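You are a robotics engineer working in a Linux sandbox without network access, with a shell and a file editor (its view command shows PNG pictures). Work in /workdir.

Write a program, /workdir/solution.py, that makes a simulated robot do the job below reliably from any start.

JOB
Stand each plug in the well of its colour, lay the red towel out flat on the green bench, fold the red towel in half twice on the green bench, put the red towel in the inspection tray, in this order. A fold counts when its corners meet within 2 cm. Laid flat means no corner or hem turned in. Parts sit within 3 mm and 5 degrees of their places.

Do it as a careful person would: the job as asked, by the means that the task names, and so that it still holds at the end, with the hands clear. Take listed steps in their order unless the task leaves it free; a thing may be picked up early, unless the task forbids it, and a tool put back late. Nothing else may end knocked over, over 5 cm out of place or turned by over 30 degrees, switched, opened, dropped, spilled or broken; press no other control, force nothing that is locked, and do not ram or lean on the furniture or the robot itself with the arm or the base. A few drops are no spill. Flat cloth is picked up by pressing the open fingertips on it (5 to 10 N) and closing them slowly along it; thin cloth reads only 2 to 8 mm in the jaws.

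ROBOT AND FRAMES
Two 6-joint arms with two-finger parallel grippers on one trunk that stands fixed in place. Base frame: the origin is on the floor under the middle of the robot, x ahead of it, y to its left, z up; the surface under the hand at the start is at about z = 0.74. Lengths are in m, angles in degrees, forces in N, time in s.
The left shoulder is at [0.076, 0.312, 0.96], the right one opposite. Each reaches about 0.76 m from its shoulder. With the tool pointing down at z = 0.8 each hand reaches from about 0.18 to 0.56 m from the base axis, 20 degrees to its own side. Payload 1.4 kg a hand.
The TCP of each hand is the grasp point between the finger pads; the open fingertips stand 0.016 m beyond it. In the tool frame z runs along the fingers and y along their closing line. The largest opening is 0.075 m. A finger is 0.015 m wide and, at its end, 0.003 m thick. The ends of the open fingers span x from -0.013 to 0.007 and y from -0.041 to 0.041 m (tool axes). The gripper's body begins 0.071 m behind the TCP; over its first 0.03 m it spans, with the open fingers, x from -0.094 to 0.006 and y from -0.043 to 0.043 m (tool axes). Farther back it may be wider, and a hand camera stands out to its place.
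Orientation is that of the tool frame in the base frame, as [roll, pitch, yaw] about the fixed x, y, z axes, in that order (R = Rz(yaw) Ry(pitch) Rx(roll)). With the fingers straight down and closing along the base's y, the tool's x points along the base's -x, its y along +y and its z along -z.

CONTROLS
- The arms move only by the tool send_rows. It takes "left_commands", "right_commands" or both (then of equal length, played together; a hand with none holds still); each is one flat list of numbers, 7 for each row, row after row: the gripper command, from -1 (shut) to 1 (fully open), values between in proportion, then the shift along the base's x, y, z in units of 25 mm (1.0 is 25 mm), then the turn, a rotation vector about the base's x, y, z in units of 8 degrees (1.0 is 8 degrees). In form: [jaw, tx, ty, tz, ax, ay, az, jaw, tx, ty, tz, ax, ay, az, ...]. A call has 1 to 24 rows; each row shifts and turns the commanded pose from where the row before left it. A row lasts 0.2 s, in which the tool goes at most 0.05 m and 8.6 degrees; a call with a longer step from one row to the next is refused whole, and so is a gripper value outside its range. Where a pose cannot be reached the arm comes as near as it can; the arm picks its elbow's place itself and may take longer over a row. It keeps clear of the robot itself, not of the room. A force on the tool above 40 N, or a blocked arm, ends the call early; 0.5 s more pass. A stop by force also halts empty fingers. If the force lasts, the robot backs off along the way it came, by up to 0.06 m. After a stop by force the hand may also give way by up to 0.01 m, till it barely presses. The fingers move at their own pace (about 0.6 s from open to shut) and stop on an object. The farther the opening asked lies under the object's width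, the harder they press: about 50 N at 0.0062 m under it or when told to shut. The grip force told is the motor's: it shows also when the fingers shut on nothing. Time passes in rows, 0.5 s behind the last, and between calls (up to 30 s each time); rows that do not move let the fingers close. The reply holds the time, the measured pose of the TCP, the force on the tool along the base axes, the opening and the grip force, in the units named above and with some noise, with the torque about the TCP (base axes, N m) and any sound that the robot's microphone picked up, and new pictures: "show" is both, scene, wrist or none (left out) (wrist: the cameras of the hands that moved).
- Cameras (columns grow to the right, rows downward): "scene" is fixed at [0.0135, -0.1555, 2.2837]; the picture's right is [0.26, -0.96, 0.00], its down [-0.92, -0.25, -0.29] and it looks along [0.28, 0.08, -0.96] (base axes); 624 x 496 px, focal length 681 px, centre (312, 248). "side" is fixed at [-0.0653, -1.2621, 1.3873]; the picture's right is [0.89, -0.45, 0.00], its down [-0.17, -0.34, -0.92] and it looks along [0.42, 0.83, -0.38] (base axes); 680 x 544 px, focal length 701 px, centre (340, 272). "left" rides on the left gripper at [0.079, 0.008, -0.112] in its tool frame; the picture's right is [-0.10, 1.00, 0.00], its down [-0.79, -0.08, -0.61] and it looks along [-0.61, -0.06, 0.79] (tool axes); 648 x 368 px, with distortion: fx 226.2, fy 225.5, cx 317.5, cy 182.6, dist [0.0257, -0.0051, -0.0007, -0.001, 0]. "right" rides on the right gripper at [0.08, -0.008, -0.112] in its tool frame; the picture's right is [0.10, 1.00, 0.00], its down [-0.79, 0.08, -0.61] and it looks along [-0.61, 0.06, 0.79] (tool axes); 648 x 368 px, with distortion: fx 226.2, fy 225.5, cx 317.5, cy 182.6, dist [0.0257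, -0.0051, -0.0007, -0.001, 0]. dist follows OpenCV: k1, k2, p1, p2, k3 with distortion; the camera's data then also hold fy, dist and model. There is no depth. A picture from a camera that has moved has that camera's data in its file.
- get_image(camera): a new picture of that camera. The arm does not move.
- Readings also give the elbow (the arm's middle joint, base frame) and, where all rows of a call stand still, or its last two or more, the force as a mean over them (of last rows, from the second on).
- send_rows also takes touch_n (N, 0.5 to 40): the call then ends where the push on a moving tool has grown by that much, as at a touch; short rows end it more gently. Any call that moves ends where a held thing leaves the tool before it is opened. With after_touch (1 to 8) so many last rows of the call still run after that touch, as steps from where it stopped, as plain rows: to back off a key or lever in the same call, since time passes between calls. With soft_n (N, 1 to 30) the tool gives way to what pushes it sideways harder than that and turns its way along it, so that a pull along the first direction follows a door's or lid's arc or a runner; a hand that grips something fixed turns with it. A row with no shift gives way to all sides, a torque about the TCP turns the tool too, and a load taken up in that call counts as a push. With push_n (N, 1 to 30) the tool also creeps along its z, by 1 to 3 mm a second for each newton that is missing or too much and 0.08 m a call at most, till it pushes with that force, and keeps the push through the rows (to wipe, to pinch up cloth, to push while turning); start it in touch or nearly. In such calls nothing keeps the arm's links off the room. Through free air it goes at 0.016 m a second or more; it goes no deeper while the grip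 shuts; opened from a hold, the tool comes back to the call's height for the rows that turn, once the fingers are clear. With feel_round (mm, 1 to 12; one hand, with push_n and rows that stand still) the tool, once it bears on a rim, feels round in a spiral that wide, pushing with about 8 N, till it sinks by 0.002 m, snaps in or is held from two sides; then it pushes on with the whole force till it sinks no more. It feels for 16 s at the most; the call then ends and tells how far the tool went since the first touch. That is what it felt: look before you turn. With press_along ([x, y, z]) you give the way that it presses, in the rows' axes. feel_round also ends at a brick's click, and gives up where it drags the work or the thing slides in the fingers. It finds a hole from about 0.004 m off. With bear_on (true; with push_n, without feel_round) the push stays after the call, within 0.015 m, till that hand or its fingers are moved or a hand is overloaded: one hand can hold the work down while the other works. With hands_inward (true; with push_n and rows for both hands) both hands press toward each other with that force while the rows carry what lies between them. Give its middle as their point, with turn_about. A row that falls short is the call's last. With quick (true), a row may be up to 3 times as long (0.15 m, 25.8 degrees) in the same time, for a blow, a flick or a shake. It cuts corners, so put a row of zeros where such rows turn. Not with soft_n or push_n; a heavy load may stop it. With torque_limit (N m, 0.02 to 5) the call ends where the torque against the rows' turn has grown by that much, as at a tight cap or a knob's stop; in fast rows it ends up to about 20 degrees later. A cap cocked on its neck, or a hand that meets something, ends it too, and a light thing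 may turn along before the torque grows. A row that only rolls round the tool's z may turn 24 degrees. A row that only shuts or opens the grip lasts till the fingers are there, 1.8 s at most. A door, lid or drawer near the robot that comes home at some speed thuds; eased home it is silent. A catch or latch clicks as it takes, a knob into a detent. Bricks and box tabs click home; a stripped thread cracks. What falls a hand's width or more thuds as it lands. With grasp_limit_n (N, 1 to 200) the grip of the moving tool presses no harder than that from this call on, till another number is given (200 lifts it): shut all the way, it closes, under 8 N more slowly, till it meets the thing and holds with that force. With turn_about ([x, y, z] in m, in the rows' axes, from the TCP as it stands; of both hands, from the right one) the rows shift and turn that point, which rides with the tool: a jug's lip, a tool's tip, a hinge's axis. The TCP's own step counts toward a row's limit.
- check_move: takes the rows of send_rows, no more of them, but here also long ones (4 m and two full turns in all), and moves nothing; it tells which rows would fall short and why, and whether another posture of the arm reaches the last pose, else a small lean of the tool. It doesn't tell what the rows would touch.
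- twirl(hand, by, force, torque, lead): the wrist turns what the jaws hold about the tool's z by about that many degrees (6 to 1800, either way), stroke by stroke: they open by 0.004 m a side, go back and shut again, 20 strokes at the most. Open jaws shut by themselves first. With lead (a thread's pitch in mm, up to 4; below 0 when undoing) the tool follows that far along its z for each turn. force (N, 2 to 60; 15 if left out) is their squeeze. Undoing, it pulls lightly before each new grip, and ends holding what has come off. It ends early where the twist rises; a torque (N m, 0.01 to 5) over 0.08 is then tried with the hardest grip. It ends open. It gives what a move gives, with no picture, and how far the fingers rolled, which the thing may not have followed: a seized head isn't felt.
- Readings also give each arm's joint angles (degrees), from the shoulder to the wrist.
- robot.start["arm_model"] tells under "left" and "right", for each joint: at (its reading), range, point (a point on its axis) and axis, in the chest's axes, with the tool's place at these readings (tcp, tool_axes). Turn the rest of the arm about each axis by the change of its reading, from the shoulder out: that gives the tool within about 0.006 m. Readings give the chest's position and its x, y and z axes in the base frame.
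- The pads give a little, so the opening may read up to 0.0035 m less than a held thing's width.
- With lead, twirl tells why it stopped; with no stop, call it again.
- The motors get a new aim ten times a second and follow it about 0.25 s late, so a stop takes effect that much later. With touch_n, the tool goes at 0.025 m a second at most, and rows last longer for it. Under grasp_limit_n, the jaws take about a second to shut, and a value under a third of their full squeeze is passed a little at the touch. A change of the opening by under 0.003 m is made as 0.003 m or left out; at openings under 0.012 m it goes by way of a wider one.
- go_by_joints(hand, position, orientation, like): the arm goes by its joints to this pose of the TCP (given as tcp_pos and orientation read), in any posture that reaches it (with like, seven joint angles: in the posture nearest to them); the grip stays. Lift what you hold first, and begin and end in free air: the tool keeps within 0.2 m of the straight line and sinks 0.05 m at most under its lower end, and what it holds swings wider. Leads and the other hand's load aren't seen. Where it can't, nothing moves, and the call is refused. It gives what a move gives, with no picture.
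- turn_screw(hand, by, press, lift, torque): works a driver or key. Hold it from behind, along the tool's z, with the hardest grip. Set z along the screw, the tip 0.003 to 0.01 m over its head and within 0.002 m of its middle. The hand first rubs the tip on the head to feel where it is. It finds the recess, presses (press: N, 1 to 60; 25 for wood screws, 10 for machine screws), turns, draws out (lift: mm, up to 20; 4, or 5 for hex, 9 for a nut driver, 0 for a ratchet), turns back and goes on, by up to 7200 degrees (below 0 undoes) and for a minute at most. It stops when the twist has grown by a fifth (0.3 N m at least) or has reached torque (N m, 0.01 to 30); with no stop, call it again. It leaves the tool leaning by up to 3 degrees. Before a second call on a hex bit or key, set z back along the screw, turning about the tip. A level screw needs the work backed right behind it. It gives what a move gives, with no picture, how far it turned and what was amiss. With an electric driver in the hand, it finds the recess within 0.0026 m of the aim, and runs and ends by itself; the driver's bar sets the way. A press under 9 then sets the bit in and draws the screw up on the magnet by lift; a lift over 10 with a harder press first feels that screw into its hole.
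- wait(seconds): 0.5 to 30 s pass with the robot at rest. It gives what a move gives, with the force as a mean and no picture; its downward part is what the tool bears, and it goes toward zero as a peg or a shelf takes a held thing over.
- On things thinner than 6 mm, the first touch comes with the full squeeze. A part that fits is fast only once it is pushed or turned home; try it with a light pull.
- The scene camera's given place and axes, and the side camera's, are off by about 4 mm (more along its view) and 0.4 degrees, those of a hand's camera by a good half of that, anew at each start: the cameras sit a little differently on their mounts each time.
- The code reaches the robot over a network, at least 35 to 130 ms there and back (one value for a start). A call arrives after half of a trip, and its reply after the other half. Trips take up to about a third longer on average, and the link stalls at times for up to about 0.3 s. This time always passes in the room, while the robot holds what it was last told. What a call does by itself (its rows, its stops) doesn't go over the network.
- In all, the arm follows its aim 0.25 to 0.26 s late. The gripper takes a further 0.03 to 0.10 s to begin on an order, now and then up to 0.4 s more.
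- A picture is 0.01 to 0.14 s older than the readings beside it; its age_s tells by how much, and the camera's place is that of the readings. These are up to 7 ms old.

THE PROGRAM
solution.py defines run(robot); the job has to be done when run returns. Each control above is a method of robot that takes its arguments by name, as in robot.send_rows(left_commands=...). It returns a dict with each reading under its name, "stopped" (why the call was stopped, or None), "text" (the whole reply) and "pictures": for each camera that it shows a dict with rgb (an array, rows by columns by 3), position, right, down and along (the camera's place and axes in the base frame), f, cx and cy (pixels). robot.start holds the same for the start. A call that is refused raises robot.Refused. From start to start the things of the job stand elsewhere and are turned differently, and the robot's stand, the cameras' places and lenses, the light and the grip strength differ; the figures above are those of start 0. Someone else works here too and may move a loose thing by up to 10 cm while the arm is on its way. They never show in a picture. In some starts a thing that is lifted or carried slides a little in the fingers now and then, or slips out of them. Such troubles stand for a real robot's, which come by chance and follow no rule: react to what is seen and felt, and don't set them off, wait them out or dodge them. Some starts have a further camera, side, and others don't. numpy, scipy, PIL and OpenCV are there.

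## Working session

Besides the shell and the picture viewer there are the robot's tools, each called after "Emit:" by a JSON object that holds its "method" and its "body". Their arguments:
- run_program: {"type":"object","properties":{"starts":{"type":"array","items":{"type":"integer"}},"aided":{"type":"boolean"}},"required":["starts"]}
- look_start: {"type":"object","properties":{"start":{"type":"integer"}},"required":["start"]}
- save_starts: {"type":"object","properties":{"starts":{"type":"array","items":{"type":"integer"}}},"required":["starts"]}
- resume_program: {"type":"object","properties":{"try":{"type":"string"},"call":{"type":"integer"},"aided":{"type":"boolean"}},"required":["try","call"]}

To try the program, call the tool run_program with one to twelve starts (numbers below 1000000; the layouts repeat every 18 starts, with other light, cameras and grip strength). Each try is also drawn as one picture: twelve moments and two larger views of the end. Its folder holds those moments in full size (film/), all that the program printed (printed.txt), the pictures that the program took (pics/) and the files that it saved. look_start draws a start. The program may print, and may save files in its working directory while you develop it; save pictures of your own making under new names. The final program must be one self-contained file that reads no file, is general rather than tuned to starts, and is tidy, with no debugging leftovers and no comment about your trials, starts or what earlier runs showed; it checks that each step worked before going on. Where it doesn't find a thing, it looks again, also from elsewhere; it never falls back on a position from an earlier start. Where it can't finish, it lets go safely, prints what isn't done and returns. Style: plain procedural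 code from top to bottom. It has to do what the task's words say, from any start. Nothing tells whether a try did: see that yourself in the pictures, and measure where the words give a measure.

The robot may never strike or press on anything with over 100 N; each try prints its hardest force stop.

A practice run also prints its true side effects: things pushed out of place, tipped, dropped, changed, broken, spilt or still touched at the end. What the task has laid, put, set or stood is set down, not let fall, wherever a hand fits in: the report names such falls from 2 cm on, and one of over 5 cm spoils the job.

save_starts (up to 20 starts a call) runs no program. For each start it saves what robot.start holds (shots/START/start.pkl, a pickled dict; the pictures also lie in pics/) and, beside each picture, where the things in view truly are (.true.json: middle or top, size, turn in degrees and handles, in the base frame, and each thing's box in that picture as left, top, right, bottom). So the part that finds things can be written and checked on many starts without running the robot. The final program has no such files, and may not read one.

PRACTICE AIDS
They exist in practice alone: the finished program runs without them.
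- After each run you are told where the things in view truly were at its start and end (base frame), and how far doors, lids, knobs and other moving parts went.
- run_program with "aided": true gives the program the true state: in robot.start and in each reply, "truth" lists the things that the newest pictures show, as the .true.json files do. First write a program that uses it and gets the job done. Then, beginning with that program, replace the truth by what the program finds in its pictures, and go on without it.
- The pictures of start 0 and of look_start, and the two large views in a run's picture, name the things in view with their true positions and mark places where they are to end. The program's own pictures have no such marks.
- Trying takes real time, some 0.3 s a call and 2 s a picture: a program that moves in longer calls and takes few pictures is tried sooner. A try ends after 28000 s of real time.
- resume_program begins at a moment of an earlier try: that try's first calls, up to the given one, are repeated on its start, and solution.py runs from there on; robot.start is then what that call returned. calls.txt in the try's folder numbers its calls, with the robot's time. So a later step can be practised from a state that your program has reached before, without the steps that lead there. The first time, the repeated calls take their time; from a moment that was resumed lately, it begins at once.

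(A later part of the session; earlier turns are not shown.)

```bash
cd /workdir; cat src/40_motion.py src/70_cloth_moves.py src/72_outline.py
```

```text
# ---------------------------------------------------------------- moving

def finger_corners(opening, side):
    """Corners of a hull round one finger, in the tool frame."""
    levels = ((TIP, -0.010, 0.003), (-0.064, -0.094, 0.027))
    return np.array([[x, side * (opening / 2 + y), z] for z, back, thick in levels
                     for x in (back, 0.006) for y in (0.0, thick)])


def arm_balls(job, hand, q, opening=FULL_OPEN):
    """Middles and radii of balls that cover the hand and the arm, in the bench frame."""
    place, axes, (shoulder, elbow, wrist, cuff) = chain(hand, q)
    half = opening / 2
    tool = np.array([[-0.002, side * (half + 0.002), 0.008, 0.009] for side in (-1, 1)]
                    + [[-0.018, side * (half + 0.006), -0.022, 0.022] for side in (-1, 1)]
                    + [[x, side * (half + 0.010), -0.056, 0.020] for side in (-1, 1) for x in (-0.008, -0.044, -0.078)]
                    + [[-0.044, 0, -0.085, 0.056], [-0.044, 0, -0.140, 0.036], [0.030, 0, -0.125, 0.020],
                       [0.085, 0, -0.117, 0.028]])
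    motor = cuff + 0.055 * unit(np.cross(cuff - wrist, np.cross(EZ, direction(q[0]))))
    links = [motor, cuff, (cuff + wrist) / 2, *np.linspace(wrist, elbow, 6), *np.linspace(elbow, shoulder, 5)[1:]]
    middles = np.vstack([place + tool[:, :3] @ axes.T, links])
    return (middles - job.origin) @ job.frame, np.r_[tool[:, 3], 0.04, 0.045, 0.06, [0.045] * 5, 0.06, [0.045] * 4]


def arm_mask(job, view, hand):
    """The pixels of a view that an arm may cover."""
    mask = np.zeros(view.light.shape, np.uint8)
    for middle, radius in zip(*arm_balls(job, hand, read_joints(job, hand), job.reply[hand + "_grip_width"])):
        depth = (middle - view.place) @ view.axes[:, 2]
        if depth > 0.4 * length(middle - view.place):
            size = view.focal[0] * (1.15 * radius + 0.015) * length(middle - view.place) / depth ** 2
            cv2.circle(mask, tuple(np.round(project(view, middle)).astype(int).tolist()), int(size), 1, -1)
    return mask > 0


def stand_mask(job, view):
    """The pixels of a view that the slab under the arms covers."""
    return shape_mask(view, (np.array(list(itertools.product(*np.transpose(SLAB)))) - job.origin) @ job.frame)


def box_distance(points, low, high):
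    return length(np.maximum(np.maximum(low - points, points - high), 0))


def leaflet_distance(job, points):
    if job.leaflet is None:
        return np.ones(np.shape(points)[:-1])
    local = (points - job.leaflet.foot) @ job.leaflet.axes
    return box_distance(local, [0, -job.leaflet.half, -0.2], [0.3, job.leaflet.half, 0.315])


def fixed_distance(job, points):
    """Distance of points from the robot's own stand, from the leaflet and from the row of plugs once it is complete."""
    in_base = points @ job.frame.T + job.origin
    distances = [box_distance(in_base, *SLAB), box_distance(in_base, *POST), leaflet_distance(job, points)]
    if len(job.seated) == len(COLOURS):
        distances.append(box_distance((points - in_rack(job.rack, WELLS_MIDDLE)) @ rotation(EZ * job.rack[2]), *PLUG_ROW))
    return np.min(distances, 0)


def arm_gap(balls, others):
    return (length(balls[0][:, None] - others[0]) - balls[1][:, None] - others[1]).min()


def room(job, hand, q, opening=FULL_OPEN, other=None):
    """Least gap between this arm and the stand, the leaflet and the other arm."""
    middles, radii = arm_balls(job, hand, q, opening)
    gap = (fixed_distance(job, middles) - radii)[:-2].min()
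    return gap if other is None else min(gap, arm_gap((middles, radii), other))


def other_hand(hand):
    return HANDS[1 - HANDS.index(hand)]


def is_holding(job, hand):
    return job.arms[hand].least_width > 0


def other_balls(job, hand):
    return arm_balls(job, other_hand(hand), read_joints(job, other_hand(hand)))


def send(job, rows, **options):
    """Play rows (by hand) in calls of 24 at most, until one is stopped."""
    count = len(next(iter(rows.values())))
    show = options.pop("show", None)
    for first in range(0, count, 24):
        commands = {hand + "_commands": np.ravel(steps[first:first + 24]).tolist() for hand, steps in rows.items()}
        last = {"show": show} if show and first + 24 >= count else {}
        job.reply = job.robot.send_rows(**commands, **options, **last)
        for hand in HANDS:
            if job.reply[hand + "_grip_width"] < job.arms[hand].least_width:
                job.arms[hand].least_width = -1.0
                raise Slipped("it slipped out of the %s hand" % hand)
        if job.reply["stopped"]:
            return False
    return True


def jaw(job, hand):
    return float(np.clip(2 * job.arms[hand].opening / FULL_OPEN - 1, -1, 1))


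def follow(job, paths, speed=0.15, rest=0, **options):
    """Lead hands through poses of the motors (base frame) in straight lines, in step with each other."""
    rows = {hand: [] for hand in paths}
    here = {hand: read_pose(job.reply, hand) for hand in paths}
    for goals in zip(*paths.values()):
        goals = dict(zip(paths, goals))
        steps = {hand: np.r_[(goals[hand][0] - here[hand][0]) / 0.025,
                             np.degrees(rotation_vector(goals[hand][1] @ here[hand][1].T)) / 8] for hand in paths}
        count = max(1, *(int(np.ceil(max(length(step[:3]) / (8 * speed), length(step[3:]) / min(1.0, 8 * speed))))
                         for step in steps.values()))
        for hand in paths:
            rows[hand] += [[jaw(job, hand), *steps[hand] / count]] * count
        here = goals
    for hand in paths:
        rows[hand] += [[jaw(job, hand), 0, 0, 0, 0, 0, 0]] * rest
    return send(job, rows, **options)


def move(job, paths, **options):
    """Lead hands through true poses (bench frame) in straight lines."""
    return follow(job, {hand: [chain(hand, motor_joints(job, hand, np.asarray(place, float), axes))[:2]
                               for place, axes in path] for hand, path in paths.items()}, **options)


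def shift(job, hand, by, **options):
    place, axes = read_pose(job.reply, hand)
    return follow(job, {hand: [(place + job.frame @ by, axes)]}, **options)


def set_jaws(job, hands, opening, rows=1, **options):
    """Open or shut the jaws of one hand or of several, over so many rows."""
    steps = {}
    for hand in [hands] if isinstance(hands, str) else hands:
        before = 2 * job.reply[hand + "_grip_width"] / FULL_OPEN - 1
        job.arms[hand].opening, job.arms[hand].least_width = opening, -1.0
        steps[hand] = [[value, 0, 0, 0, 0, 0, 0] for value in np.linspace(min(before, 1), jaw(job, hand), rows + 1)[1:]]
    return send(job, steps, **options)


def joint_path(job, hand, goal, height):
    """Joint angles from here to the goal with the fingertips at least so high, clear of everything; or None."""
    here, other = read_joints(job, hand), other_balls(job, hand)
    opening = job.reply[hand + "_grip_width"]

    def raised(q, by):
        place, axes, _ = chain(hand, q)
        return joints_for(hand, place + by * EZ, axes)

    def tip_height(q):
        return chain(hand, q)[0][2] - TIP - job.origin[2]

    wanted = min(0.015, room(job, hand, here, opening, other) - 0.003, room(job, hand, goal, opening, other) - 0.003)
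    lowest = min(height, tip_height(here), tip_height(goal)) - 0.01
    folded = lambda q: np.r_[q[0], FOLDED[1:5], q[5]]
    for stops in ([], [raised((here + goal) / 2, 0.05)], [raised(here, 0.06), raised(goal, 0.06)],
                  [raised(here, 0.14), raised(goal, 0.14)], [folded((here + goal) / 2)], [folded(here), folded(goal)]):
        stops = [here, *stops, goal]
        path = []
        for a, b in zip(stops, stops[1:]):
            turn = np.degrees(max(np.abs(b - a).max(), length(rotation_vector(chain(hand, b)[1] @ chain(hand, a)[1].T))))
            path += list(np.linspace(a, b, 2 + int(max(turn / 7.5, length(chain(hand, b)[0] - chain(hand, a)[0]) / 0.036)))[1:])
        if all(slack(q) > min(0, slack(here)) and tip_height(q) > lowest and room(job, hand, q, opening, other) > wanted
               for q in path):
            return path
    return None


def swing(job, hand, goal, height=0.10, beside=False, **options):
    """Go through free air to these joint angles. The other arm makes way, unless this one is to work beside it."""
    path = joint_path(job, hand, goal, height)
    tight = path is None or min(arm_gap(arm_balls(job, hand, q), other_balls(job, hand)) for q in path) < 0.05
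    if tight and not beside and not is_holding(job, other_hand(hand)):
        park(job, other_hand(hand), away=True)
        path = joint_path(job, hand, goal, height)
    if path is None:
        raise Trouble("the %s arm has no clear way" % hand)
    return follow(job, {hand: [chain(hand, q)[:2] for q in path]}, **{"speed": 0.22, **options})


def travel(job, hand, place, axes, height=0.10, beside=False, **options):
    """Go to a pose by way of free air: up, across and down."""
    here, held = pose(job, hand)
    if here[2] - TIP < height - 0.01:
        move(job, {hand: [(at_height(here, height + TIP), held)]})
    if place[2] - TIP >= height - 0.01:
        return swing(job, hand, motor_joints(job, hand, place, axes), height, beside, **options)
    swing(job, hand, motor_joints(job, hand, at_height(place, height + TIP), axes), height, beside)
    return move(job, {hand: [(place, axes)]}, **options)


FOLDED = np.radians([0, -28, 118, 82, 0, 0])


def covered_share(job, hand, q, points):
    """The share of these points that the arm would hide from the scene camera."""
    middles, radii = arm_balls(job, hand, q)
    sights = unit(points - job.scene.place)
    off = length(np.cross(sights[:, None], middles - job.scene.place))
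    return np.mean(np.any(off < 1.15 * radii + 0.02, 1))


def park(job, hand, keep_in_view=None, away=False):
    """Fold the arm out of the way of the other one, or out of the scene camera's sight of some points."""
    here = read_joints(job, hand)
    if keep_in_view is not None and covered_share(job, hand, here, keep_in_view) == 0:
        return
    outward = 1 if hand == "left" else -1
    choices = [np.r_[np.radians(turn) * outward, FOLDED[1:]] for turn in ([75] if away else range(-60, 136, 15))]
    cost = lambda q: abs(q[0] - here[0]) + (0 if away else 300 * covered_share(job, hand, q, keep_in_view))
    place, axes = pose(job, hand)
    if place[2] < 0.10:
        move(job, {hand: [(at_height(place, 0.11), axes)]})
    for q in sorted(choices, key=cost):
        path = joint_path(job, hand, q, 0.10)
        if path is not None:
            follow(job, {hand: [chain(hand, step)[:2] for step in path]}, speed=0.22)
            return


# ---------------------------------------------------------------- handling cloth

def wrapped(angle):
    return (angle + np.pi) % (2 * np.pi) - np.pi


def tip(job, hand):
    place, axes = pose(job, hand)
    return place + TIP * axes[:, 2]


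def tool_yaw(axes):
    return heading(axes[:, 1]) - np.pi / 2


def ground_place(point, axes):
    """Where the TCP is when the lowest part of the fingertips is at this point."""
    return point - axes @ [np.interp(axes[2, 0], [-0.15, 0.15], [0.006, -0.010]), 0, TIP]


def elbow_is_bent(q, axes):
    """A straight arm reads forces badly; the less the hand leans, the more easily it can bend the elbow by leaning."""
    return np.degrees(q[2]) > np.interp(-axes[2, 2], [0.3, 0.75, 1.0], [34, 48, 58])


def pinch_holds(job, around, hand, spots, leans=(0, 12, 24, 36, 46, 54, -15, -30)):
    """Ways for a hand to pinch cloth, the best first. Each spot gives a point, the heading that the jaws close along,
    their opening and a cost."""
    holds = []
    on_bench = [spot for spot in spots if np.all(np.abs(spot.point[:2]) < BENCH_HALF - spot.opening / 2)]
    for spot, side in itertools.product(on_bench, (-90, 90)):
        yaw, ways = spot.closing + np.radians(side), []
        for lean in leans:
            axes = tool_axes(yaw, np.radians(lean))
            place = ground_place(spot.point + 0.003 * EZ, axes)
            cost = pose_cost(job, around, hand, place, axes) + (lean / 18) ** 2 + spot.cost
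            cost += 5 * (not elbow_is_bent(motor_joints(job, hand, place + 0.03 * EZ, axes), axes))
            ways.append(Record(**{**vars(spot), "cost": cost}, hand=hand, yaw=yaw, axes=axes))
        holds.append(min(ways, key=lambda way: way.cost))
    return sorted((hold for hold in holds if hold.cost < np.inf), key=lambda hold: hold.cost)


def corner_holds(job, around, hand, corner, top_only=False):
    """Ways to pinch the very tip of a corner: one finger pins it, the other sweeps it up from the bench.
    With both fingers on the cloth, they take its top layer only."""
    spots = []
    for turn in np.radians([0, -22, 22, -45, 45]):
        closing = direction(heading(corner.inward) + turn)
        middle = 0.012 * corner.inward + 0.015 * closing if top_only else 0.023 * corner.inward + (0.007 * abs(turn) - 0.015) * closing
        spots.append(Record(point=corner.tip + middle, closing=heading(closing), opening=0.030, cost=(turn / 0.6) ** 2, corner=corner,
                            creep=0.6 * closing, dip=0.0 if top_only else 0.04))
    return pinch_holds(job, around, hand, spots)


def press(job, poses, push):
    """Bring the fingertips of one hand or of both from close above to these poses, and press them down."""
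    above = {hand: [(place + 0.02 * EZ, axes)] for hand, (place, axes) in poses.items()}
    move(job, above, speed=0.08, rest=1)
    for hand in poses:
        settle(job, hand, *above[hand][0])
    move(job, {hand: [(place + 0.001 * EZ, axes)] for hand, (place, axes) in poses.items()}, speed=0.04, touch_n=TOUCH)
    send(job, {hand: [[jaw(job, hand), 0, 0, 0, 0, 0, 0]] * 4 for hand in poses}, push_n=push, press_along=[0, 0, -1])


def pinch(job, poses, push, creep=np.zeros(3)):
    """Press the open fingertips on the cloth and close them slowly along it; the hand creeps with them
    by so much for each unit that they close. True if each hand has some."""
    press(job, poses, push)
    pressed = {hand: (pose(job, hand)[0] - poses[hand][0]) * 1000 for hand in poses}  #DEV
    for _ in range(4):
        widths = np.r_[np.arange(max(job.reply[hand + "_grip_width"] for hand in poses), 0.008, -0.006), 0, 0]
        rows = [[2 * width / FULL_OPEN - 1, *job.frame @ creep * -closed / 0.025, 0, 0, 0]
                for width, closed in zip(widths[1:], np.diff(widths))]
        if send(job, {hand: rows for hand in poses}, push_n=push, press_along=[0, 0, -1]):
            break
    set_jaws(job, list(poses), 0.0, grasp_limit_n=40)
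    [state(job, hand, "pinched", pressed[hand], (pose(job, hand)[0] - poses[hand][0]) * 1000) for hand in poses]  #DEV
    move(job, {hand: [(pose(job, hand)[0] + 0.015 * EZ, pose(job, hand)[1])] for hand in poses}, speed=0.05, rest=1)
    return all([has_cloth(job, hand) for hand in poses])


def take_corner(job, hold, leeway=0.04):
    """Look at the place of a hold from close by, as it may have moved (by the leeway at most), and pinch it; after
    a miss, a little farther in. The hand dips so that its outer finger keeps to the bench."""
    hand, corner, offset = hold.hand, Record(**vars(hold.corner)), hold.point - hold.corner.tip
    axes = rotation(np.cross(direction(hold.closing), EZ) * hold.dip) @ hold.axes
    for attempt, farther in enumerate((0.0, 0.003, 0.008, 0.015)):
        place = ground_place(corner.tip + offset + farther * corner.inward, axes)
        job.arms[hand].opening = hold.opening + farther / 2
        travel(job, hand, place + 0.07 * EZ, axes, height=0.06 if attempt else 0.10, rest=1)
        view = hand_view(job, hand)
        moved = corner_shift(view, corner)
        note("corner moved", moved)  #DEV
        if moved is None or length(moved) > leeway + 0.01 * (attempt > 0):
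            return False
        corner.tip = corner.tip + moved
        if pinch(job, {hand: (place + moved - at_height(drift(job, hand, view), 0.0), axes)}, 8, hold.creep):
            hold.point = corner.tip + offset + farther * corner.inward
            return True
    return False


def has_cloth(job, hand):
    held = job.reply[hand + "_grip_width"] > CLOTH_LEAST
    job.arms[hand].least_width = CLOTH_LEAST / 2 if held else -1.0
    return held


def eased(job, hand, point, axes):
    """The pose with the fingertips at this point, leant from these axes no more than the arm's reach asks; or None."""
    across = np.cross(direction(heading(point - arm_base(job, hand))), EZ)
    leans = [across * lean for lean in range(-72, 125, 4)] + [job.frame[1] * lean for lean in range(4, 45, 4)]
    for lean in sorted(leans, key=length):
        leant = rotation(np.radians(lean)) @ axes
        q = motor_joints(job, hand, point - TIP * leant[:, 2], leant)
        if slack(q) > 4 and elbow_is_bent(q, leant) and room(job, hand, q, 0.01) > 0.008:
            return point - TIP * leant[:, 2], leant
    return None


def upright(job, hand, point, yaw=None):
    """A key for tip_paths: the fingers point down at this point, and are turned as near to a yaw as the wrist allows."""
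    out = heading(point - arm_base(job, hand))
    return np.asarray(point, float), tool_axes(out if yaw is None else out + np.clip(wrapped(yaw - out), -1.9, 1.9))


def arms_meet(job, joints):
    """Whether two arms with shut jaws come too close while they go in step through these joint angles."""
    return len(joints) == 2 and any(arm_gap(*(arm_balls(job, hand, q, 0.01) for hand, q in zip(joints, qs))) < 0.003
                                    for qs in zip(*joints.values()))


def tip_paths(job, keys, starts=None):
    """Poses that lead the fingertips of hands in step and in straight lines through keys (a point and the wanted axes);
    None if that cannot be done."""
    stops = {}
    for hand in keys:
        poses = [starts[hand] if starts else pose(job, hand)] + [eased(job, hand, *key) for key in keys[hand]]
        if any(stop is None for stop in poses):
            return None
        stops[hand] = np.array([np.r_[place + TIP * axes[:, 2], motor_joints(job, hand, place, axes)] for place, axes in poses])
    if arms_meet(job, {hand: rows[1:, 3:] for hand, rows in stops.items()}):
        return None
    spans = np.max([np.maximum(length(steps[:, :3]) / 0.029, np.abs(steps[:, 3:]).max(1) / 0.13)
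                    for steps in (np.diff(rows, axis=0) for rows in stops.values())], 0)
    paths = {hand: [eased(job, hand, row[:3], true_pose(job, hand, row[3:])[1])
                    for a, b, span in zip(rows, rows[1:], spans) for row in np.linspace(a, b, 2 + int(span))[1:]]
             for hand, rows in stops.items()}
    if any(step is None for path in paths.values() for step in path):
        return None
    return None if arms_meet(job, {hand: [motor_joints(job, hand, *step) for step in paths[hand]] for hand in paths}) else paths


def lead(job, keys, **options):
    paths = tip_paths(job, keys)
    if paths is None:
        raise Trouble("the towel cannot be led that way")
    return move(job, paths, **options)


def let_go(job, hands=HANDS):
    """Lower what the hands hold to the bench, open the jaws gently and rise clear of the cloth."""
    for hand in hands:
        if is_holding(job, hand) and tip(job, hand)[2] > 0.06:
            go_vertically(job, hand, 0.05)
    set_jaws(job, hands, 0.03, rows=3)
    for hand in hands:
        if tip(job, hand)[2] < 0.09:
            go_vertically(job, hand, 0.10)


def go_vertically(job, hand, height):
    place, axes = pose(job, hand)
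    goal = at_height(tip(job, hand), height)
    move(job, tip_paths(job, {hand: [(goal, axes)]}) or {hand: [(goal - TIP * axes[:, 2], axes)]}, speed=0.08)


# ---------------------------------------------------------------- the towel's outline

def towel_in(view, z=0.004):
    """What a view shows of the towel: the places that it covers, its outline (anticlockwise), middle and area; or None."""
    red = (top_view(view, view.red, z) > 0.5) & (top_view(view, view.hidden, z) < 0.5)
    parts = blobs(grown(shrunk(grown(red, 1), 2), 1))
    if not parts or parts[0].sum() * CELL ** 2 < 0.002:
        return None
    covered = ndimage.binary_fill_holes(parts[0])
    points = at_height(map_place(np.argwhere(covered)), 0.0)
    border = cv2.findContours(covered.astype(np.uint8), cv2.RETR_EXTERNAL, cv2.CHAIN_APPROX_NONE)[0][0][:, 0, ::-1]
    return Record(covered=covered, points=points, outline=at_height(map_place(border), 0.0),
                  middle=points.mean(0), area=len(points) * CELL ** 2)


def corner_near(towel, end):
    """A tip of the outline, the way inward from it, and the angle that the towel fills round it."""
    near = towel.points[length(towel.points - end) < 0.045]
    return Record(tip=end, inward=unit(near.mean(0) - end), angle=2 * len(near) * CELL ** 2 / 0.045 ** 2)


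def outermost(towel, outward):
    out = towel.outline @ outward
    end = towel.outline[np.argmax(out)]
    return corner_near(towel, towel.outline[(out > out.max() - 0.002) & (length(towel.outline - end) < 0.01)].mean(0))


def corner_shift(view, corner):
    """How far from its known place a close view shows a corner; None if it doesn't show it."""
    steps = np.arange(-0.05, 0.05, 0.001)
    points = corner.tip + at_height(np.stack(np.meshgrid(steps, steps), -1), 0.003)
    pixels = project(view, points)
    red = shrunk((sample(view.red, pixels) > 0.5) & (sample(view.hidden, pixels) < 0.5) & in_picture(view, pixels), 1)
    offsets = at_height(points[red] - corner.tip, 0.0)
    if len(offsets) < 100:
        return None
    out = -offsets @ corner.inward - 0.25 * np.abs(offsets @ np.cross(EZ, corner.inward))
    moved = offsets[out > out.max() - 0.002].mean(0)
    return moved - 0.001 * corner.inward if length(moved) < 0.04 else None


def outline_corners(towel):
    """The tips of the outline, anticlockwise."""
    corners = []
    for corner in sorted((outermost(towel, direction(angle)) for angle in np.radians(np.arange(0, 360, 15))), key=lambda corner: corner.angle):
        if all(length(corner.tip - other.tip) > 0.035 for other in corners):
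            corners.append(corner)
    return sorted(corners, key=lambda corner: heading(corner.tip - towel.middle))


def hems(towel):
    """Pairs of tips that may be the two ends of one side of the towel, with the towel on the left of the way from
    the first to the second; the likeliest first. The far one is best: it trailed when the towel was laid out."""
    found = []
    for first, second in itertools.permutations(outline_corners(towel), 2):
        span, along = length(second.tip - first.tip), unit(second.tip - first.tip)
        beyond = np.max((towel.outline - first.tip) @ np.cross(along, EZ))
        chord = np.linspace(first.tip, second.tip, 12)
        wavy = length(chord[:, None] - towel.outline).min(1).max()
        if 0.24 < span < 0.38 and beyond < 0.035 and wavy < 0.045:
            blunt = sum((max(np.degrees(corner.angle) - 105, 0) / 15) ** 2 + (max(75 - np.degrees(corner.angle), 0) / 30) ** 2
                        for corner in (first, second))
            short = (max(TOWEL_SIDE - 0.015 - span, 0) / 0.03) ** 2
            found.append(Record(cost=blunt + short + (max(beyond, wavy) / 0.025) ** 2 + 1.5 * (1 - along[1]), ends=(first, second)))
    return sorted(found, key=lambda hem: hem.cost)


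def four_corners(towel):
    """The corners (anticlockwise) of a towel that lies about as a rectangle. Beside its tip, each has the place where
    the lines of its two sides meet."""
    middle, short, long, yaw = bounding_rectangle(towel.outline)
    offsets, lines = towel.outline - at_height(middle, 0.0), []
    for side in range(4):
        out, along = direction(yaw + side * np.pi / 2), direction(yaw + (side + 1) * np.pi / 2)
        near = (np.abs(offsets @ along) < 0.38 * (long, short)[side % 2]) & (offsets @ out > 0)
        slope, reach = np.polyfit(offsets[near] @ along, offsets[near] @ out + CELL / 2, 1) if near.sum() > 4 else (0.0, 0.0)
        lines.append(np.r_[(out - slope * along)[:2], reach])
    corners = []
    for side in range(4):
        pair, outward = np.array([lines[side - 1], lines[side]]), direction(yaw + (side - 0.5) * np.pi / 2)
        meeting = at_height(middle + np.linalg.lstsq(pair[:, :2], pair[:, 2], rcond=None)[0], 0.0)
        corners.append(Record(tip=outermost(towel, outward).tip, inward=-outward, meeting=meeting))
    return corners


def sides_of(towel):
    """The near, right, far and left side of a towel that lies about as a rectangle: the middle, the way inward and the length."""
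    corners = four_corners(towel)
    sides = [Record(tip=(a.meeting + b.meeting) / 2, inward=unit(np.cross(EZ, b.meeting - a.meeting)), span=length(b.meeting - a.meeting))
             for a, b in zip(corners, corners[1:] + corners[:1])]
    near = int(np.argmax([side.inward[0] for side in sides]))
    return sides[near:] + sides[:near]


def fills_rectangle(towel):
    _, short, long, _ = bounding_rectangle(towel.outline)
    return towel.area > 0.82 * short * long


def has_shape(towel, folds):
    """Whether the outline is that of the towel laid flat and folded in half so many times."""
    if not fills_rectangle(towel):
        return False
    spans = np.sort([side.span for side in sides_of(towel)])
    missing = max((corner.tip - corner.meeting) @ corner.inward for corner in four_corners(towel))
    note("SHAPE", folds, round(towel.area / TOWEL_SIDE ** 2, 3), spans * 1000, missing * 1000)  #DEV
    over = spans - TOWEL_SIDE * np.where(np.arange(4) < 2 * folds, 0.5, 1.0)
    return (over.min() > -0.015 and over.max() < 0.012 + 0.004 * folds and missing < 0.0125 + 0.004 * folds
            and towel.area > (0.955 - 0.04 * folds) * TOWEL_SIDE ** 2 / 2 ** folds)


def shows_towel(view, towel):
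    """Whether a hand's view shows the towel where it was."""
    near = length(map_points()[..., :2] - view.tool[0][:2]) < 0.16
    seen = near & (top_view(view, 1 - view.hidden, 0.006) > 0.99)
    wrong = seen & np.where(top_view(view, view.red, 0.006) > 0.5, ~grown(towel.covered, 6), shrunk(towel.covered, 6))
    note("  wrong", round(wrong.sum() * CELL ** 2 * 1e4, 1))  #DEV
    return wrong.sum() * CELL ** 2 < 0.0015


def find_towel(job):
    """The towel as the scene camera shows it, or else as a hand's camera does."""
    towel = towel_in(look_at_bench(job))
    towel_truth(job, "look"); side_shot(job)  #DEV
    for x, y in itertools.product((-0.25, 0.0), (0.0, 0.3, -0.3)):
        point = None if towel else next(viewpoints(job, np.array([x, y, 0.0])), None)
        if point:
            travel(job, point.hand, point.place, point.axes, rest=1)
            towel = towel_in(scene_view(job)) or towel_in(hand_view(job, point.hand))
    if towel is None:
        raise Trouble("the towel was not found")
    return towel
```

```bash
cd /workdir; cat src/74_spread.py dev/devtools.py dev/towel_exp.py dev/all_body.py dev/t41.py dev/t30.py
```

```text
# ---------------------------------------------------------------- spreading the towel

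def between_arms(job):
    return (arm_base(job, "left") + arm_base(job, "right")) / 2


def lay_lane(job, span):
    """The far and the near end of the free way along which a towel of this width is laid out."""
    y = np.clip(between_arms(job)[1], job.rack[1] + TRAY_HALF + 0.055 + span / 2, BENCH_HALF[1] - 0.04 - span / 2)
    xs = np.arange(-BENCH_HALF[0] + 0.035, 0.08, 0.005)
    lines = np.stack(np.meshgrid(xs, y + np.linspace(-0.5, 0.5, 5) * span, 0.07, indexing="ij"), -1).reshape(len(xs), -1, 3)
    gaps = fixed_distance(job, lines).min(1)
    return np.array([xs[gaps > 0.03][-1], y, 0.0]), np.array([xs[gaps > 0.048][0], y, 0.0])


def lay_stops(job, span):
    """The way of the middle between two hands that hang the towel up and lay it out toward the robot.
    Held by a hem it is as deep as it is wide; held across, the wider it is the less deep."""
    depth = min(TOWEL_SIDE - 0.008, 0.12 / span)
    far, near = lay_lane(job, span)
    far[0] = min(far[0], near[0] + max(depth + 0.06, 0.32))
    down = max(near[0] + 0.03, far[0] - 0.06 - 1.2 * depth)
    return np.array([[x, near[1], z] for x, z in ((far[0], depth + 0.04), (far[0], depth + 0.008), (far[0] - 0.05, depth - 0.022),
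                                                 (down, 0.045), (near[0], 0.022), (near[0], 0.006))])


def hang_keys(job, plan):
    """Keys that lift the towel from two holds and bring it to the start of its way, stretched all along."""
    left, right = (hold.point for hold in plan.holds)
    span, line = length((left - right)[:2]), heading(left - right)
    turn, start, end = wrapped(np.pi / 2 - line), (left + right) / 2, lay_stops(job, span)[0]
    keys = {}
    for hold, side in zip(plan.holds, (0.5, -0.5)):
        keys[hold.hand] = [(at_height(hold.point, 0.04), hold.axes)]
        for share in np.linspace(0, 1, 2 + int(abs(turn) / 0.25)):
            middle = at_height(start + share * (end - start), np.interp(share, [0, 0.5], [0.12, end[2]]))
            keys[hold.hand].append(upright(job, hold.hand, middle + side * span * direction(line + share * turn),
                                           plan.yaws[hold.hand] - (1 - share) * turn))
    return keys


def lay_keys(job, plan, span):
    return {hand: [upright(job, hand, middle + side * span * EY, plan.yaws[hand]) for middle in lay_stops(job, span)[1:]]
            for hand, side in zip(HANDS, (0.5, -0.5))}


def draw_taut(job):
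    """Move the hands apart until the cloth between them pulls. Returns the span at which it is just straight."""
    for step in range(20):
        line = unit(tip(job, "left") - tip(job, "right"))
        send(job, {hand: [[-1, *job.frame @ line * side * 0.1, 0, 0, 0]] * 2 + [[-1, 0, 0, 0, 0, 0, 0]] * 2 for hand, side in zip(HANDS, (1, -1))})
        pulls = [-side * np.array(job.reply[hand + "_force"]) @ job.frame @ line for hand, side in zip(HANDS, (1, -1))]
        if min(pulls) > 4:
            break
    note("  taut", step, length(tip(job, "left") - tip(job, "right")), np.array(pulls))  #DEV
    return length(tip(job, "left") - tip(job, "right")) - 0.004


def lay_out(job, plan):
    """Lift the towel by the two holds of a plan and lay it out. The hands keep hold."""
    lead(job, hang_keys(job, plan), speed=0.12, rest=1)
    keys = lay_keys(job, plan, draw_taut(job))
    side_shot(job); towel_truth(job, "hanging")  #DEV
    lead(job, keys, speed=0.10, rest=1)
    side_shot(job); towel_truth(job, "laid"); note("  tips", tip(job, "left"), tip(job, "right"))  #DEV


def plan_lay(job, choices, inside=None):
    """The best pair of holds (from a list of left and right ones) to lay the towel out by, and the yaws that they
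    then take; or None. The corners of a hem are turned to face the side on which a point inside the towel lies."""
    plans, middle = [], lay_lane(job, 0.3)[1] + 0.15 * EX
    for holds in choices:
        line, span = heading(holds[0].point - holds[1].point), length(holds[0].point - holds[1].point)
        turn, yaws, cost = wrapped(np.pi / 2 - line), {}, 0.0
        for hold, side in zip(holds, (0.5, -0.5)):
            yaws[hold.hand] = hold.yaw + turn
            if inside is not None:
                across = line + np.pi / 2 * np.sign(wrapped(heading(inside - hold.point) - line))
                yaws[hold.hand] += 0.8 * wrapped(across - hold.closing)
            possible = tool_yaw(upright(job, hold.hand, middle + side * span * EY, yaws[hold.hand])[1])
            cost += hold.cost + 4 * abs(wrapped(possible - yaws[hold.hand]))
        plans.append(Record(cost=cost + turn ** 2, holds=holds, yaws=yaws, span=span))
    for plan in sorted(plans, key=lambda plan: plan.cost)[:12]:
        starts = {hold.hand: (ground_place(hold.point, hold.axes), hold.axes) for hold in plan.holds}
        hang, lay = hang_keys(job, plan), lay_keys(job, plan, plan.span)
        if tip_paths(job, {hand: hang[hand] + lay[hand] for hand in HANDS}, starts):
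            return plan
    return None


def plan_hem(job, towel, hem):
    around = surroundings(job)
    return plan_lay(job, [holds for ends in (hem.ends, hem.ends[::-1]) for holds in itertools.product(
        *(corner_holds(job, around, hand, end)[:4] for hand, end in zip(HANDS, ends)))], towel.middle)


def take_and_lay(job, plan, leeway=0.04):
    if all(take_corner(job, hold, leeway) for hold in plan.holds):
        lay_out(job, plan)


def plan_beside(job, kept, corner, inside=None):
    """Plan to lay the towel out by a hold that one hand keeps and by a corner for the other hand."""
    axes = pose(job, kept.hand)[1]
    now = Record(hand=kept.hand, point=tip(job, kept.hand), axes=axes, yaw=tool_yaw(axes), cost=0.0,
                 closing=kept.closing + tool_yaw(axes) - kept.yaw)
    holds = corner_holds(job, surroundings(job), other_hand(kept.hand), corner, top_only=inside is not None)[:6]
    return plan_lay(job, [(now, hold) if kept.hand == "left" else (hold, now) for hold in holds], inside)


def drag_keys(job, hand, hanging):
    """Keys to hang the towel up from one hand and draw it out along the bench toward that hand's side."""
    start, way = (job.rack[1] + 0.21, 1) if hand == "left" else (min(arm_base(job, "left")[1], 0.38), -1)
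    travel = min(hanging, start - job.rack[1] - 0.15) if hand == "right" else hanging
    stops = ((0.0, hanging + 0.05), (0.0, hanging), (travel - 0.07, hanging - travel + 0.08), (travel + 0.02, hanging - travel + 0.05))
    return [upright(job, hand, np.array([-0.16, start + way * gone, height])) for gone, height in stops]


def plan_drag(job, towel):
    """The best hold to hang the towel up from one hand, or None."""
    around, holds = surroundings(job), []
    for hand in HANDS:
        keys = drag_keys(job, hand, LONGEST_HANG)
        if all(eased(job, hand, *key) for key in keys):
            effort = 5 * length(keys[0][0] - arm_base(job, hand)) + 20 * keys[-1][0][2]
            holds += [Record(**{**vars(hold), "cost": hold.cost + 1.5 * corner.angle + effort})
                      for corner in outline_corners(towel) for hold in corner_holds(job, around, hand, corner)[:1]]
    return min(holds, key=lambda hold: hold.cost, default=None)


def drag_out(job, hold):
    """Draw the towel out from one hand: its trailing end is then a corner. Returns a plan to take that too, or None."""
    hanging, plan = LONGEST_HANG, None
    for _ in range(2):
        keys, here = drag_keys(job, hold.hand, hanging), tip(job, hold.hand)
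        lead(job, {hold.hand: [(here + 0.10 * EZ, pose(job, hold.hand)[1]), upright(job, hold.hand, at_height(here, hanging - 0.05)), keys[0]]}, rest=4)
        lead(job, {hold.hand: keys[1:]}, speed=0.12, rest=1)
        towel = towel_in(scene_view(job))
        towel_truth(job, "dragged")  #DEV
        if towel is None:
            return None
        end = outermost(towel, unit(at_height(keys[0][0] - keys[-1][0], 0.0)))
        plan, hanging = plan_beside(job, hold, end), length(end.tip - tip(job, hold.hand))
        note("  end", end.tip, hanging, plan and plan.cost)  #DEV
        if hanging > LONGEST_HANG - 0.05 or (plan and plan.cost < 6):
            break
    return plan


def lay_by_ends(job, towel):
    """From any hold, find two corners next to each other and lay the towel out by them. The end that trails from
    one hand is a corner; what trails from that one and the first hold is a corner next to it."""
    hold = plan_drag(job, towel)
    if hold is None:
        raise Trouble("no edge of the towel can be reached")
    first, second = HANDS.index(hold.hand), HANDS.index(other_hand(hold.hand))
    park(job, HANDS[second], away=True)
    plan = take_corner(job, hold) and drag_out(job, hold)
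    if not (plan and take_corner(job, plan.holds[second])):
        return
    lay_out(job, plan)
    let_go(job, [hold.hand])
    park(job, hold.hand, lay_lane(job, 0.4)[1] + np.array([[x, y, 0] for x in (0.1, 0.2, 0.3) for y in (-0.12, 0, 0.12)]))
    towel = towel_in(scene_view(job))
    plan = towel and plan_beside(job, plan.holds[second], outermost(towel, EX), towel.middle)
    if plan and take_corner(job, plan.holds[first]):
        lay_out(job, plan)


def move_towel_aside(job):
    """Lift the towel off whatever it may hide, and set it down elsewhere. Returns where it lay, or None."""
    towel = towel_in(look_at_bench(job))
    hold = towel and plan_drag(job, towel)
    if not hold:
        return None
    spots = [np.array([x, y, 0.0]) for x in (-0.22, -0.08) for y in np.arange(-0.02, 0.37, 0.04)]
    ways = [[upright(job, hold.hand, at_height(spot, height)) for height in (LONGEST_HANG, 0.25, 0.05)]
            for spot in sorted(spots, key=lambda spot: -min(length(spot - towel.middle), 0.3))]
    keys = next((way for way in ways if all(eased(job, hold.hand, *key) for key in way)), None)
    park(job, other_hand(hold.hand), away=True)
    try:
        if keys and take_corner(job, hold):
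            lead(job, {hold.hand: [(at_height(hold.point, 0.12), hold.axes),
                                   upright(job, hold.hand, at_height(towel.middle, LONGEST_HANG))] + keys}, speed=0.12)
    except Slipped:
        pass
    let_go(job)
    return towel.middle


import pickle, os, sys, time
DEV = Record(n=0, notes=None, truth=None, truth0=None, calls=0, force=False, side=False, t0=time.time())
def note(*a):
    if DEV.notes is None:
        DEV.notes = open('notes.txt', 'w') if os.path.exists('calls.txt') or '/runs/' in os.getcwd() else sys.stdout
    with np.printoptions(precision=3, suppress=True, linewidth=200):
        print('[%d]' % DEV.calls, *[round(float(x), 4) if isinstance(x, (float, np.floating)) else x for x in a], file=DEV.notes, flush=True)
def dev_view(job, name, view, picture):
    if '/runs/' not in os.getcwd(): return
    DEV.n += 1
    os.makedirs('v', exist_ok=True)
    d = {k: v for k, v in vars(view).items() if k not in ('rgb', 'soft', 'light', 'bench', 'wood', 'red', 'hidden', 'shades')}
    d['png'] = cv2.imencode('.png', np.asarray(picture['rgb'])[..., ::-1])[1]
    d['hid'] = cv2.imencode('.png', (view.hidden > 0.5).astype(np.uint8))[1]; d.pop('gripper', None); d.update(rack=job.rack, leaflet=job.leaflet and vars(job.leaflet), truth0=DEV.truth0)
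    d.update(truth=DEV.truth, origin=job.origin, frame=job.frame, calls=DEV.calls, name=name)
    pickle.dump(d, open('v/%03d_%s.pkl' % (DEV.n, name), 'wb'))
    view.tag = DEV.n
class Spy:
    def __init__(s, robot):
        s._r = robot; s.start = robot.start; s.Refused = robot.Refused; DEV.truth = DEV.truth0 = robot.start.get('truth')
    def __getattr__(s, name):
        f = getattr(s._r, name)
        def g(**kw):
            DEV.calls += 1
            r = f(**kw)
            if r.get('pictures'): DEV.truth = r.get('truth')
            if r.get('stopped') and 'touch' not in r['stopped']: note('STOP', r['stopped'][:110])
            for k in r:
                if 'sound' in k or 'heard' in k: note('SOUND', k, r[k])
            return r
        return g
def true_thing(job, name):
    found = [t for t in DEV.truth or [] if t['name'] == name]
    return found[-1] if found else None
def true_frame(truth, frame):
    b = [t for t in truth if t['name'] == 'green bench' and 'top' in t][0]
    yaw = heading(frame[:, 0]); y = np.radians(b['yaw']); y += np.round((yaw - y) / (np.pi / 2)) * np.pi / 2
    return np.array(b['top']), rotation(EZ * y)
def to_bench(job, p):
    o, f = true_frame(DEV.truth0, job.frame) if DEV.truth0 else (job.origin, job.frame)
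    return (np.asarray(p, float) - o) @ f
def checkpoint(job, name):
    note('CHECKPOINT', name, 'call', DEV.calls, 'clock', job.reply.get('clock'))
    pickle.dump(({k: v for k, v in vars(job).items() if k not in ('robot', 'reply')}, DEV.calls), open('state_%s.pkl' % name, 'wb'))
def restore(robot, path):
    d, DEV.calls = pickle.load(open(path, 'rb'))
    job = Record(robot=robot, **d)
    job.reply = robot.wait(seconds=0.5); DEV.calls = int(open('/workdir/dev/call%d.txt' % start_number()).read())
    for h in HANDS:
        if job.reply[h + '_grip_width'] > 0.015: job.arms[h].opening = job.reply[h + '_grip_width']; job.arms[h].least_width = -1.0
    return job
def state(job, h, tag='', *more):
    r = job.reply; note(tag, h, pose(job, h)[0], 'F', r[h + '_force'], 'w', r[h + '_grip_width'], r[h + '_grip_force'], (r['stopped'] or '')[:16], *more)
def true_plug(job, colour):
    t = true_thing(job, colour + ' setting plug')
    return t and (to_bench(job, t['centre']), t['tilt'])
def check_plug(job, colour, fit, foot=None):
    t = true_plug(job, colour)
    note('  plug', colour, fit and round(float(fit.score), 2), fit and t and (fit.foot + 0.028 * fit.up - t[0]) * 1000, t, fit and np.degrees(np.arccos(fit.up[2])), '' if foot is None else (fit.foot - foot) * 1000)
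def check_held(job, hand, colour, view, grip, fit):
    t = true_plug(job, colour)
    note('  held', colour, 'w', job.reply[hand + '_grip_width'], round(float(fit.score), 2), t and ((view.tool[0] + view.tool[1] @ grip + 0.028 * EZ - t[0]) * 1000, (fit.foot + 0.028 * EZ - t[0]) * 1000, t[1]), 'drift', drift(job, hand, view) * 1000)
def towel_truth(job, tag=''):
    t = true_thing(job, 'red towel')
    if not t: return None
    C = to_bench(job, t['own_corners'])
    note('TOWEL', tag, C.ravel(), 'open', t['lies_open'], 'top', round(t['top_z'] - 0.74, 3), 'gaps', np.array([length(a - b) for a, b in itertools.combinations(C, 2)]).round(3) * 1000)
    return C
def side_shot(job, must=False):
    if not DEV.truth0: return
    if 'side' in job.robot.start['pictures'] or DEV.side: job.robot.get_image(camera='side')
    elif must: job.robot.get_image(camera='scene')
def start_number():
    import re
    return int(re.findall(r'start(\d+)', os.getcwd())[-1])
def look(job,tag,wrist=False):
    view=look_at_bench(job); C=towel_truth(job,tag); side_shot(job); view.mask=job.towel_map
    if wrist:
        mid=at_height(map_place(np.argwhere(job.towel_map).mean(0)),0.0)
        h=min(HANDS,key=lambda h:length(arm_base(job,h)-mid)); out=heading(mid-arm_base(job,h))
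        P=eased(job,h,*upright(job,h,mid+0.2*EZ-0.03*direction(out),out))
        if P: travel(job,h,*P,rest=1); hand_view(job,h)
    job.towel_map=job.towel_map&False
    return C,view
def resume(robot):
    spec=[l.split() for l in open('/workdir/dev/resume.txt') if l.split() and l.split()[0].endswith('start%d'%start_number())][-1]
    return restore(Spy(robot),'/workdir/runs/%s/state_%s.pkl'%(spec[0],spec[1])),spec[2:]
def run(robot):
    job=new_job(Spy(robot))
    survey(job)
    for h in HANDS: calibrate(job,h)
    checkpoint(job,'cal')
    try: seat_plugs(job)
    except Trouble as e: print('TROUBLE',e)
    look_at_bench(job)
    checkpoint(job,'plugs')
    spread_loop(job,3,True)
from t30 import *
import time,sys
def rect(mid,half,yaw=0.0):
    P=map_points(); Lc=(P-at_height(mid,0))@rotation(EZ*yaw); cov=np.all(np.abs(Lc[...,:2])<half,-1)
    border=cv2.findContours(cov.astype(np.uint8),cv2.RETR_EXTERNAL,cv2.CHAIN_APPROX_NONE)[0][0][:,0,::-1]
    return Record(covered=cov,points=P[cov],outline=at_height(map_place(border),0.0),middle=P[cov].mean(0),area=cov.sum()*CELL**2)
lean=lambda a:int(np.degrees(np.arccos(min(1,-a[2,2]))))
def ss(p): return p and (round(float(p.cost),1),[(h[0],int(np.degrees(wrapped(tool_yaw(P[0][1])))),int(np.degrees(wrapped(tool_yaw(P[-1][1])-tool_yaw(P[0][1])))),[lean(s[1]) for s in P[::max(1,len(P)//6)]],len(P)) for h,P in p.paths.items()])
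def sc(job,p): return p and (round(float(p.cost),1),[(h.hand[0],int(np.degrees(wrapped(h.yaw))),[lean(eased(job,h.hand,*k)[1]) for k in p.keys[h.hand][::2]+p.keys[h.hand][-1:]]) for h in p.holds])
if __name__=='__main__':
  for st in map(int,sys.argv[1:]):
    job=fake_job(st); job.seated=set(COLOURS); H=towel_home(job); near=lay_lane(job,0.352)[1]; L=0.352; t=time.time()
    print(st,'comb',ss(plan_comb(job,rect(near+0.15*EX,[0.16,L/2]),HANDS,0.05,[(H+L/2*EX,0.0)])))
    print('   F1',sc(job,plan_fold(job,rect(H,[L/2,L/2]),0)))
    p=plan_turn(job,rect(near+0.135*EX,[L/4,L/2])); print('   turn',ss(p))
    if p:
        P=p.paths; d=P['left'][-1][0]+TIP*P['left'][-1][1][:,2]-P['right'][-1][0]-TIP*P['right'][-1][1][:,2]; yaw=heading(d)-np.pi/2
        print('   F2',round(np.degrees(yaw)),sc(job,plan_fold(job,rect(H-0.015*EX,[L/4,L/2],yaw),1)))
    print('   entry',ss(plan_entry(job,rect(near+0.135*EX,[L/4,L/4]))))
    print('   tray',sc(job,plan_tray(job,rect(in_rack(job.rack,[TRAY_AHEAD,TRAY_HALF+0.09+L/4,0]),[L/4,L/4]))),round(time.time()-t))
from lib import *
def fake_job(st):
    d=pickle.load(open(f'../shots/{st}/start.pkl','rb'))
    job=new_job(Record(start=d)); job.robot=FakeRobot(d['pictures']); find_bench(job); v=scene_view(job); job.leaflet=find_leaflet(v) if st!=15 else None; job.rack=np.array([-0.261,-0.29,0])
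    job.towel_map=blobs(top_view(v,v.red,0.02)>0.5)[0]&False
    job.plugs={c:Record(foot=well_place(job.rack,c)+WELL_FLOOR*EZ,up=EZ) for c in COLOURS}
    return job
if __name__=='__main__':
 for st in (0,6,14,17,4,15):
  job=fake_job(st); print('layout',st,[arm_base(job,h)[:2] for h in HANDS])
  for holder in HANDS:
    c=other_hand(holder)
    for x,y in ((-0.15,0.05),(-0.15,0.15),(-0.05,0.05),(-0.05,0.15),(-0.25,0.1)):
        top=np.array([x,y,0.61]); P=eased(job,holder,*upright(job,holder,top,heading(top-arm_base(job,holder))))
        if P is None: print('  ',holder,x,y,'no hold'); continue
        hb=arm_balls(job,holder,motor_joints(job,holder,*P),0.01); ok=[]
        for yaw in range(-180,180,15):
            R=tool_axes(np.radians(yaw),np.radians(85)); good=99
            for back,z in ((0.14,0.20),(0.14,0.30),(-0.03,0.15),(-0.03,0.36),(0.06,0.15)):
                q=motor_joints(job,c,np.array([x,y,z])-back*R[:,2],R); b=arm_balls(job,c,q)
                good=min(good,slack(q),1000*room(job,c,q,other=hb),1000*((b[0][:,2]-b[1]).min()))
            if good>3: ok.append((yaw,round(good)))
        print('  ',holder,x,y,'lean',round(np.degrees(np.arccos(-P[1][2,2]))),ok)
```

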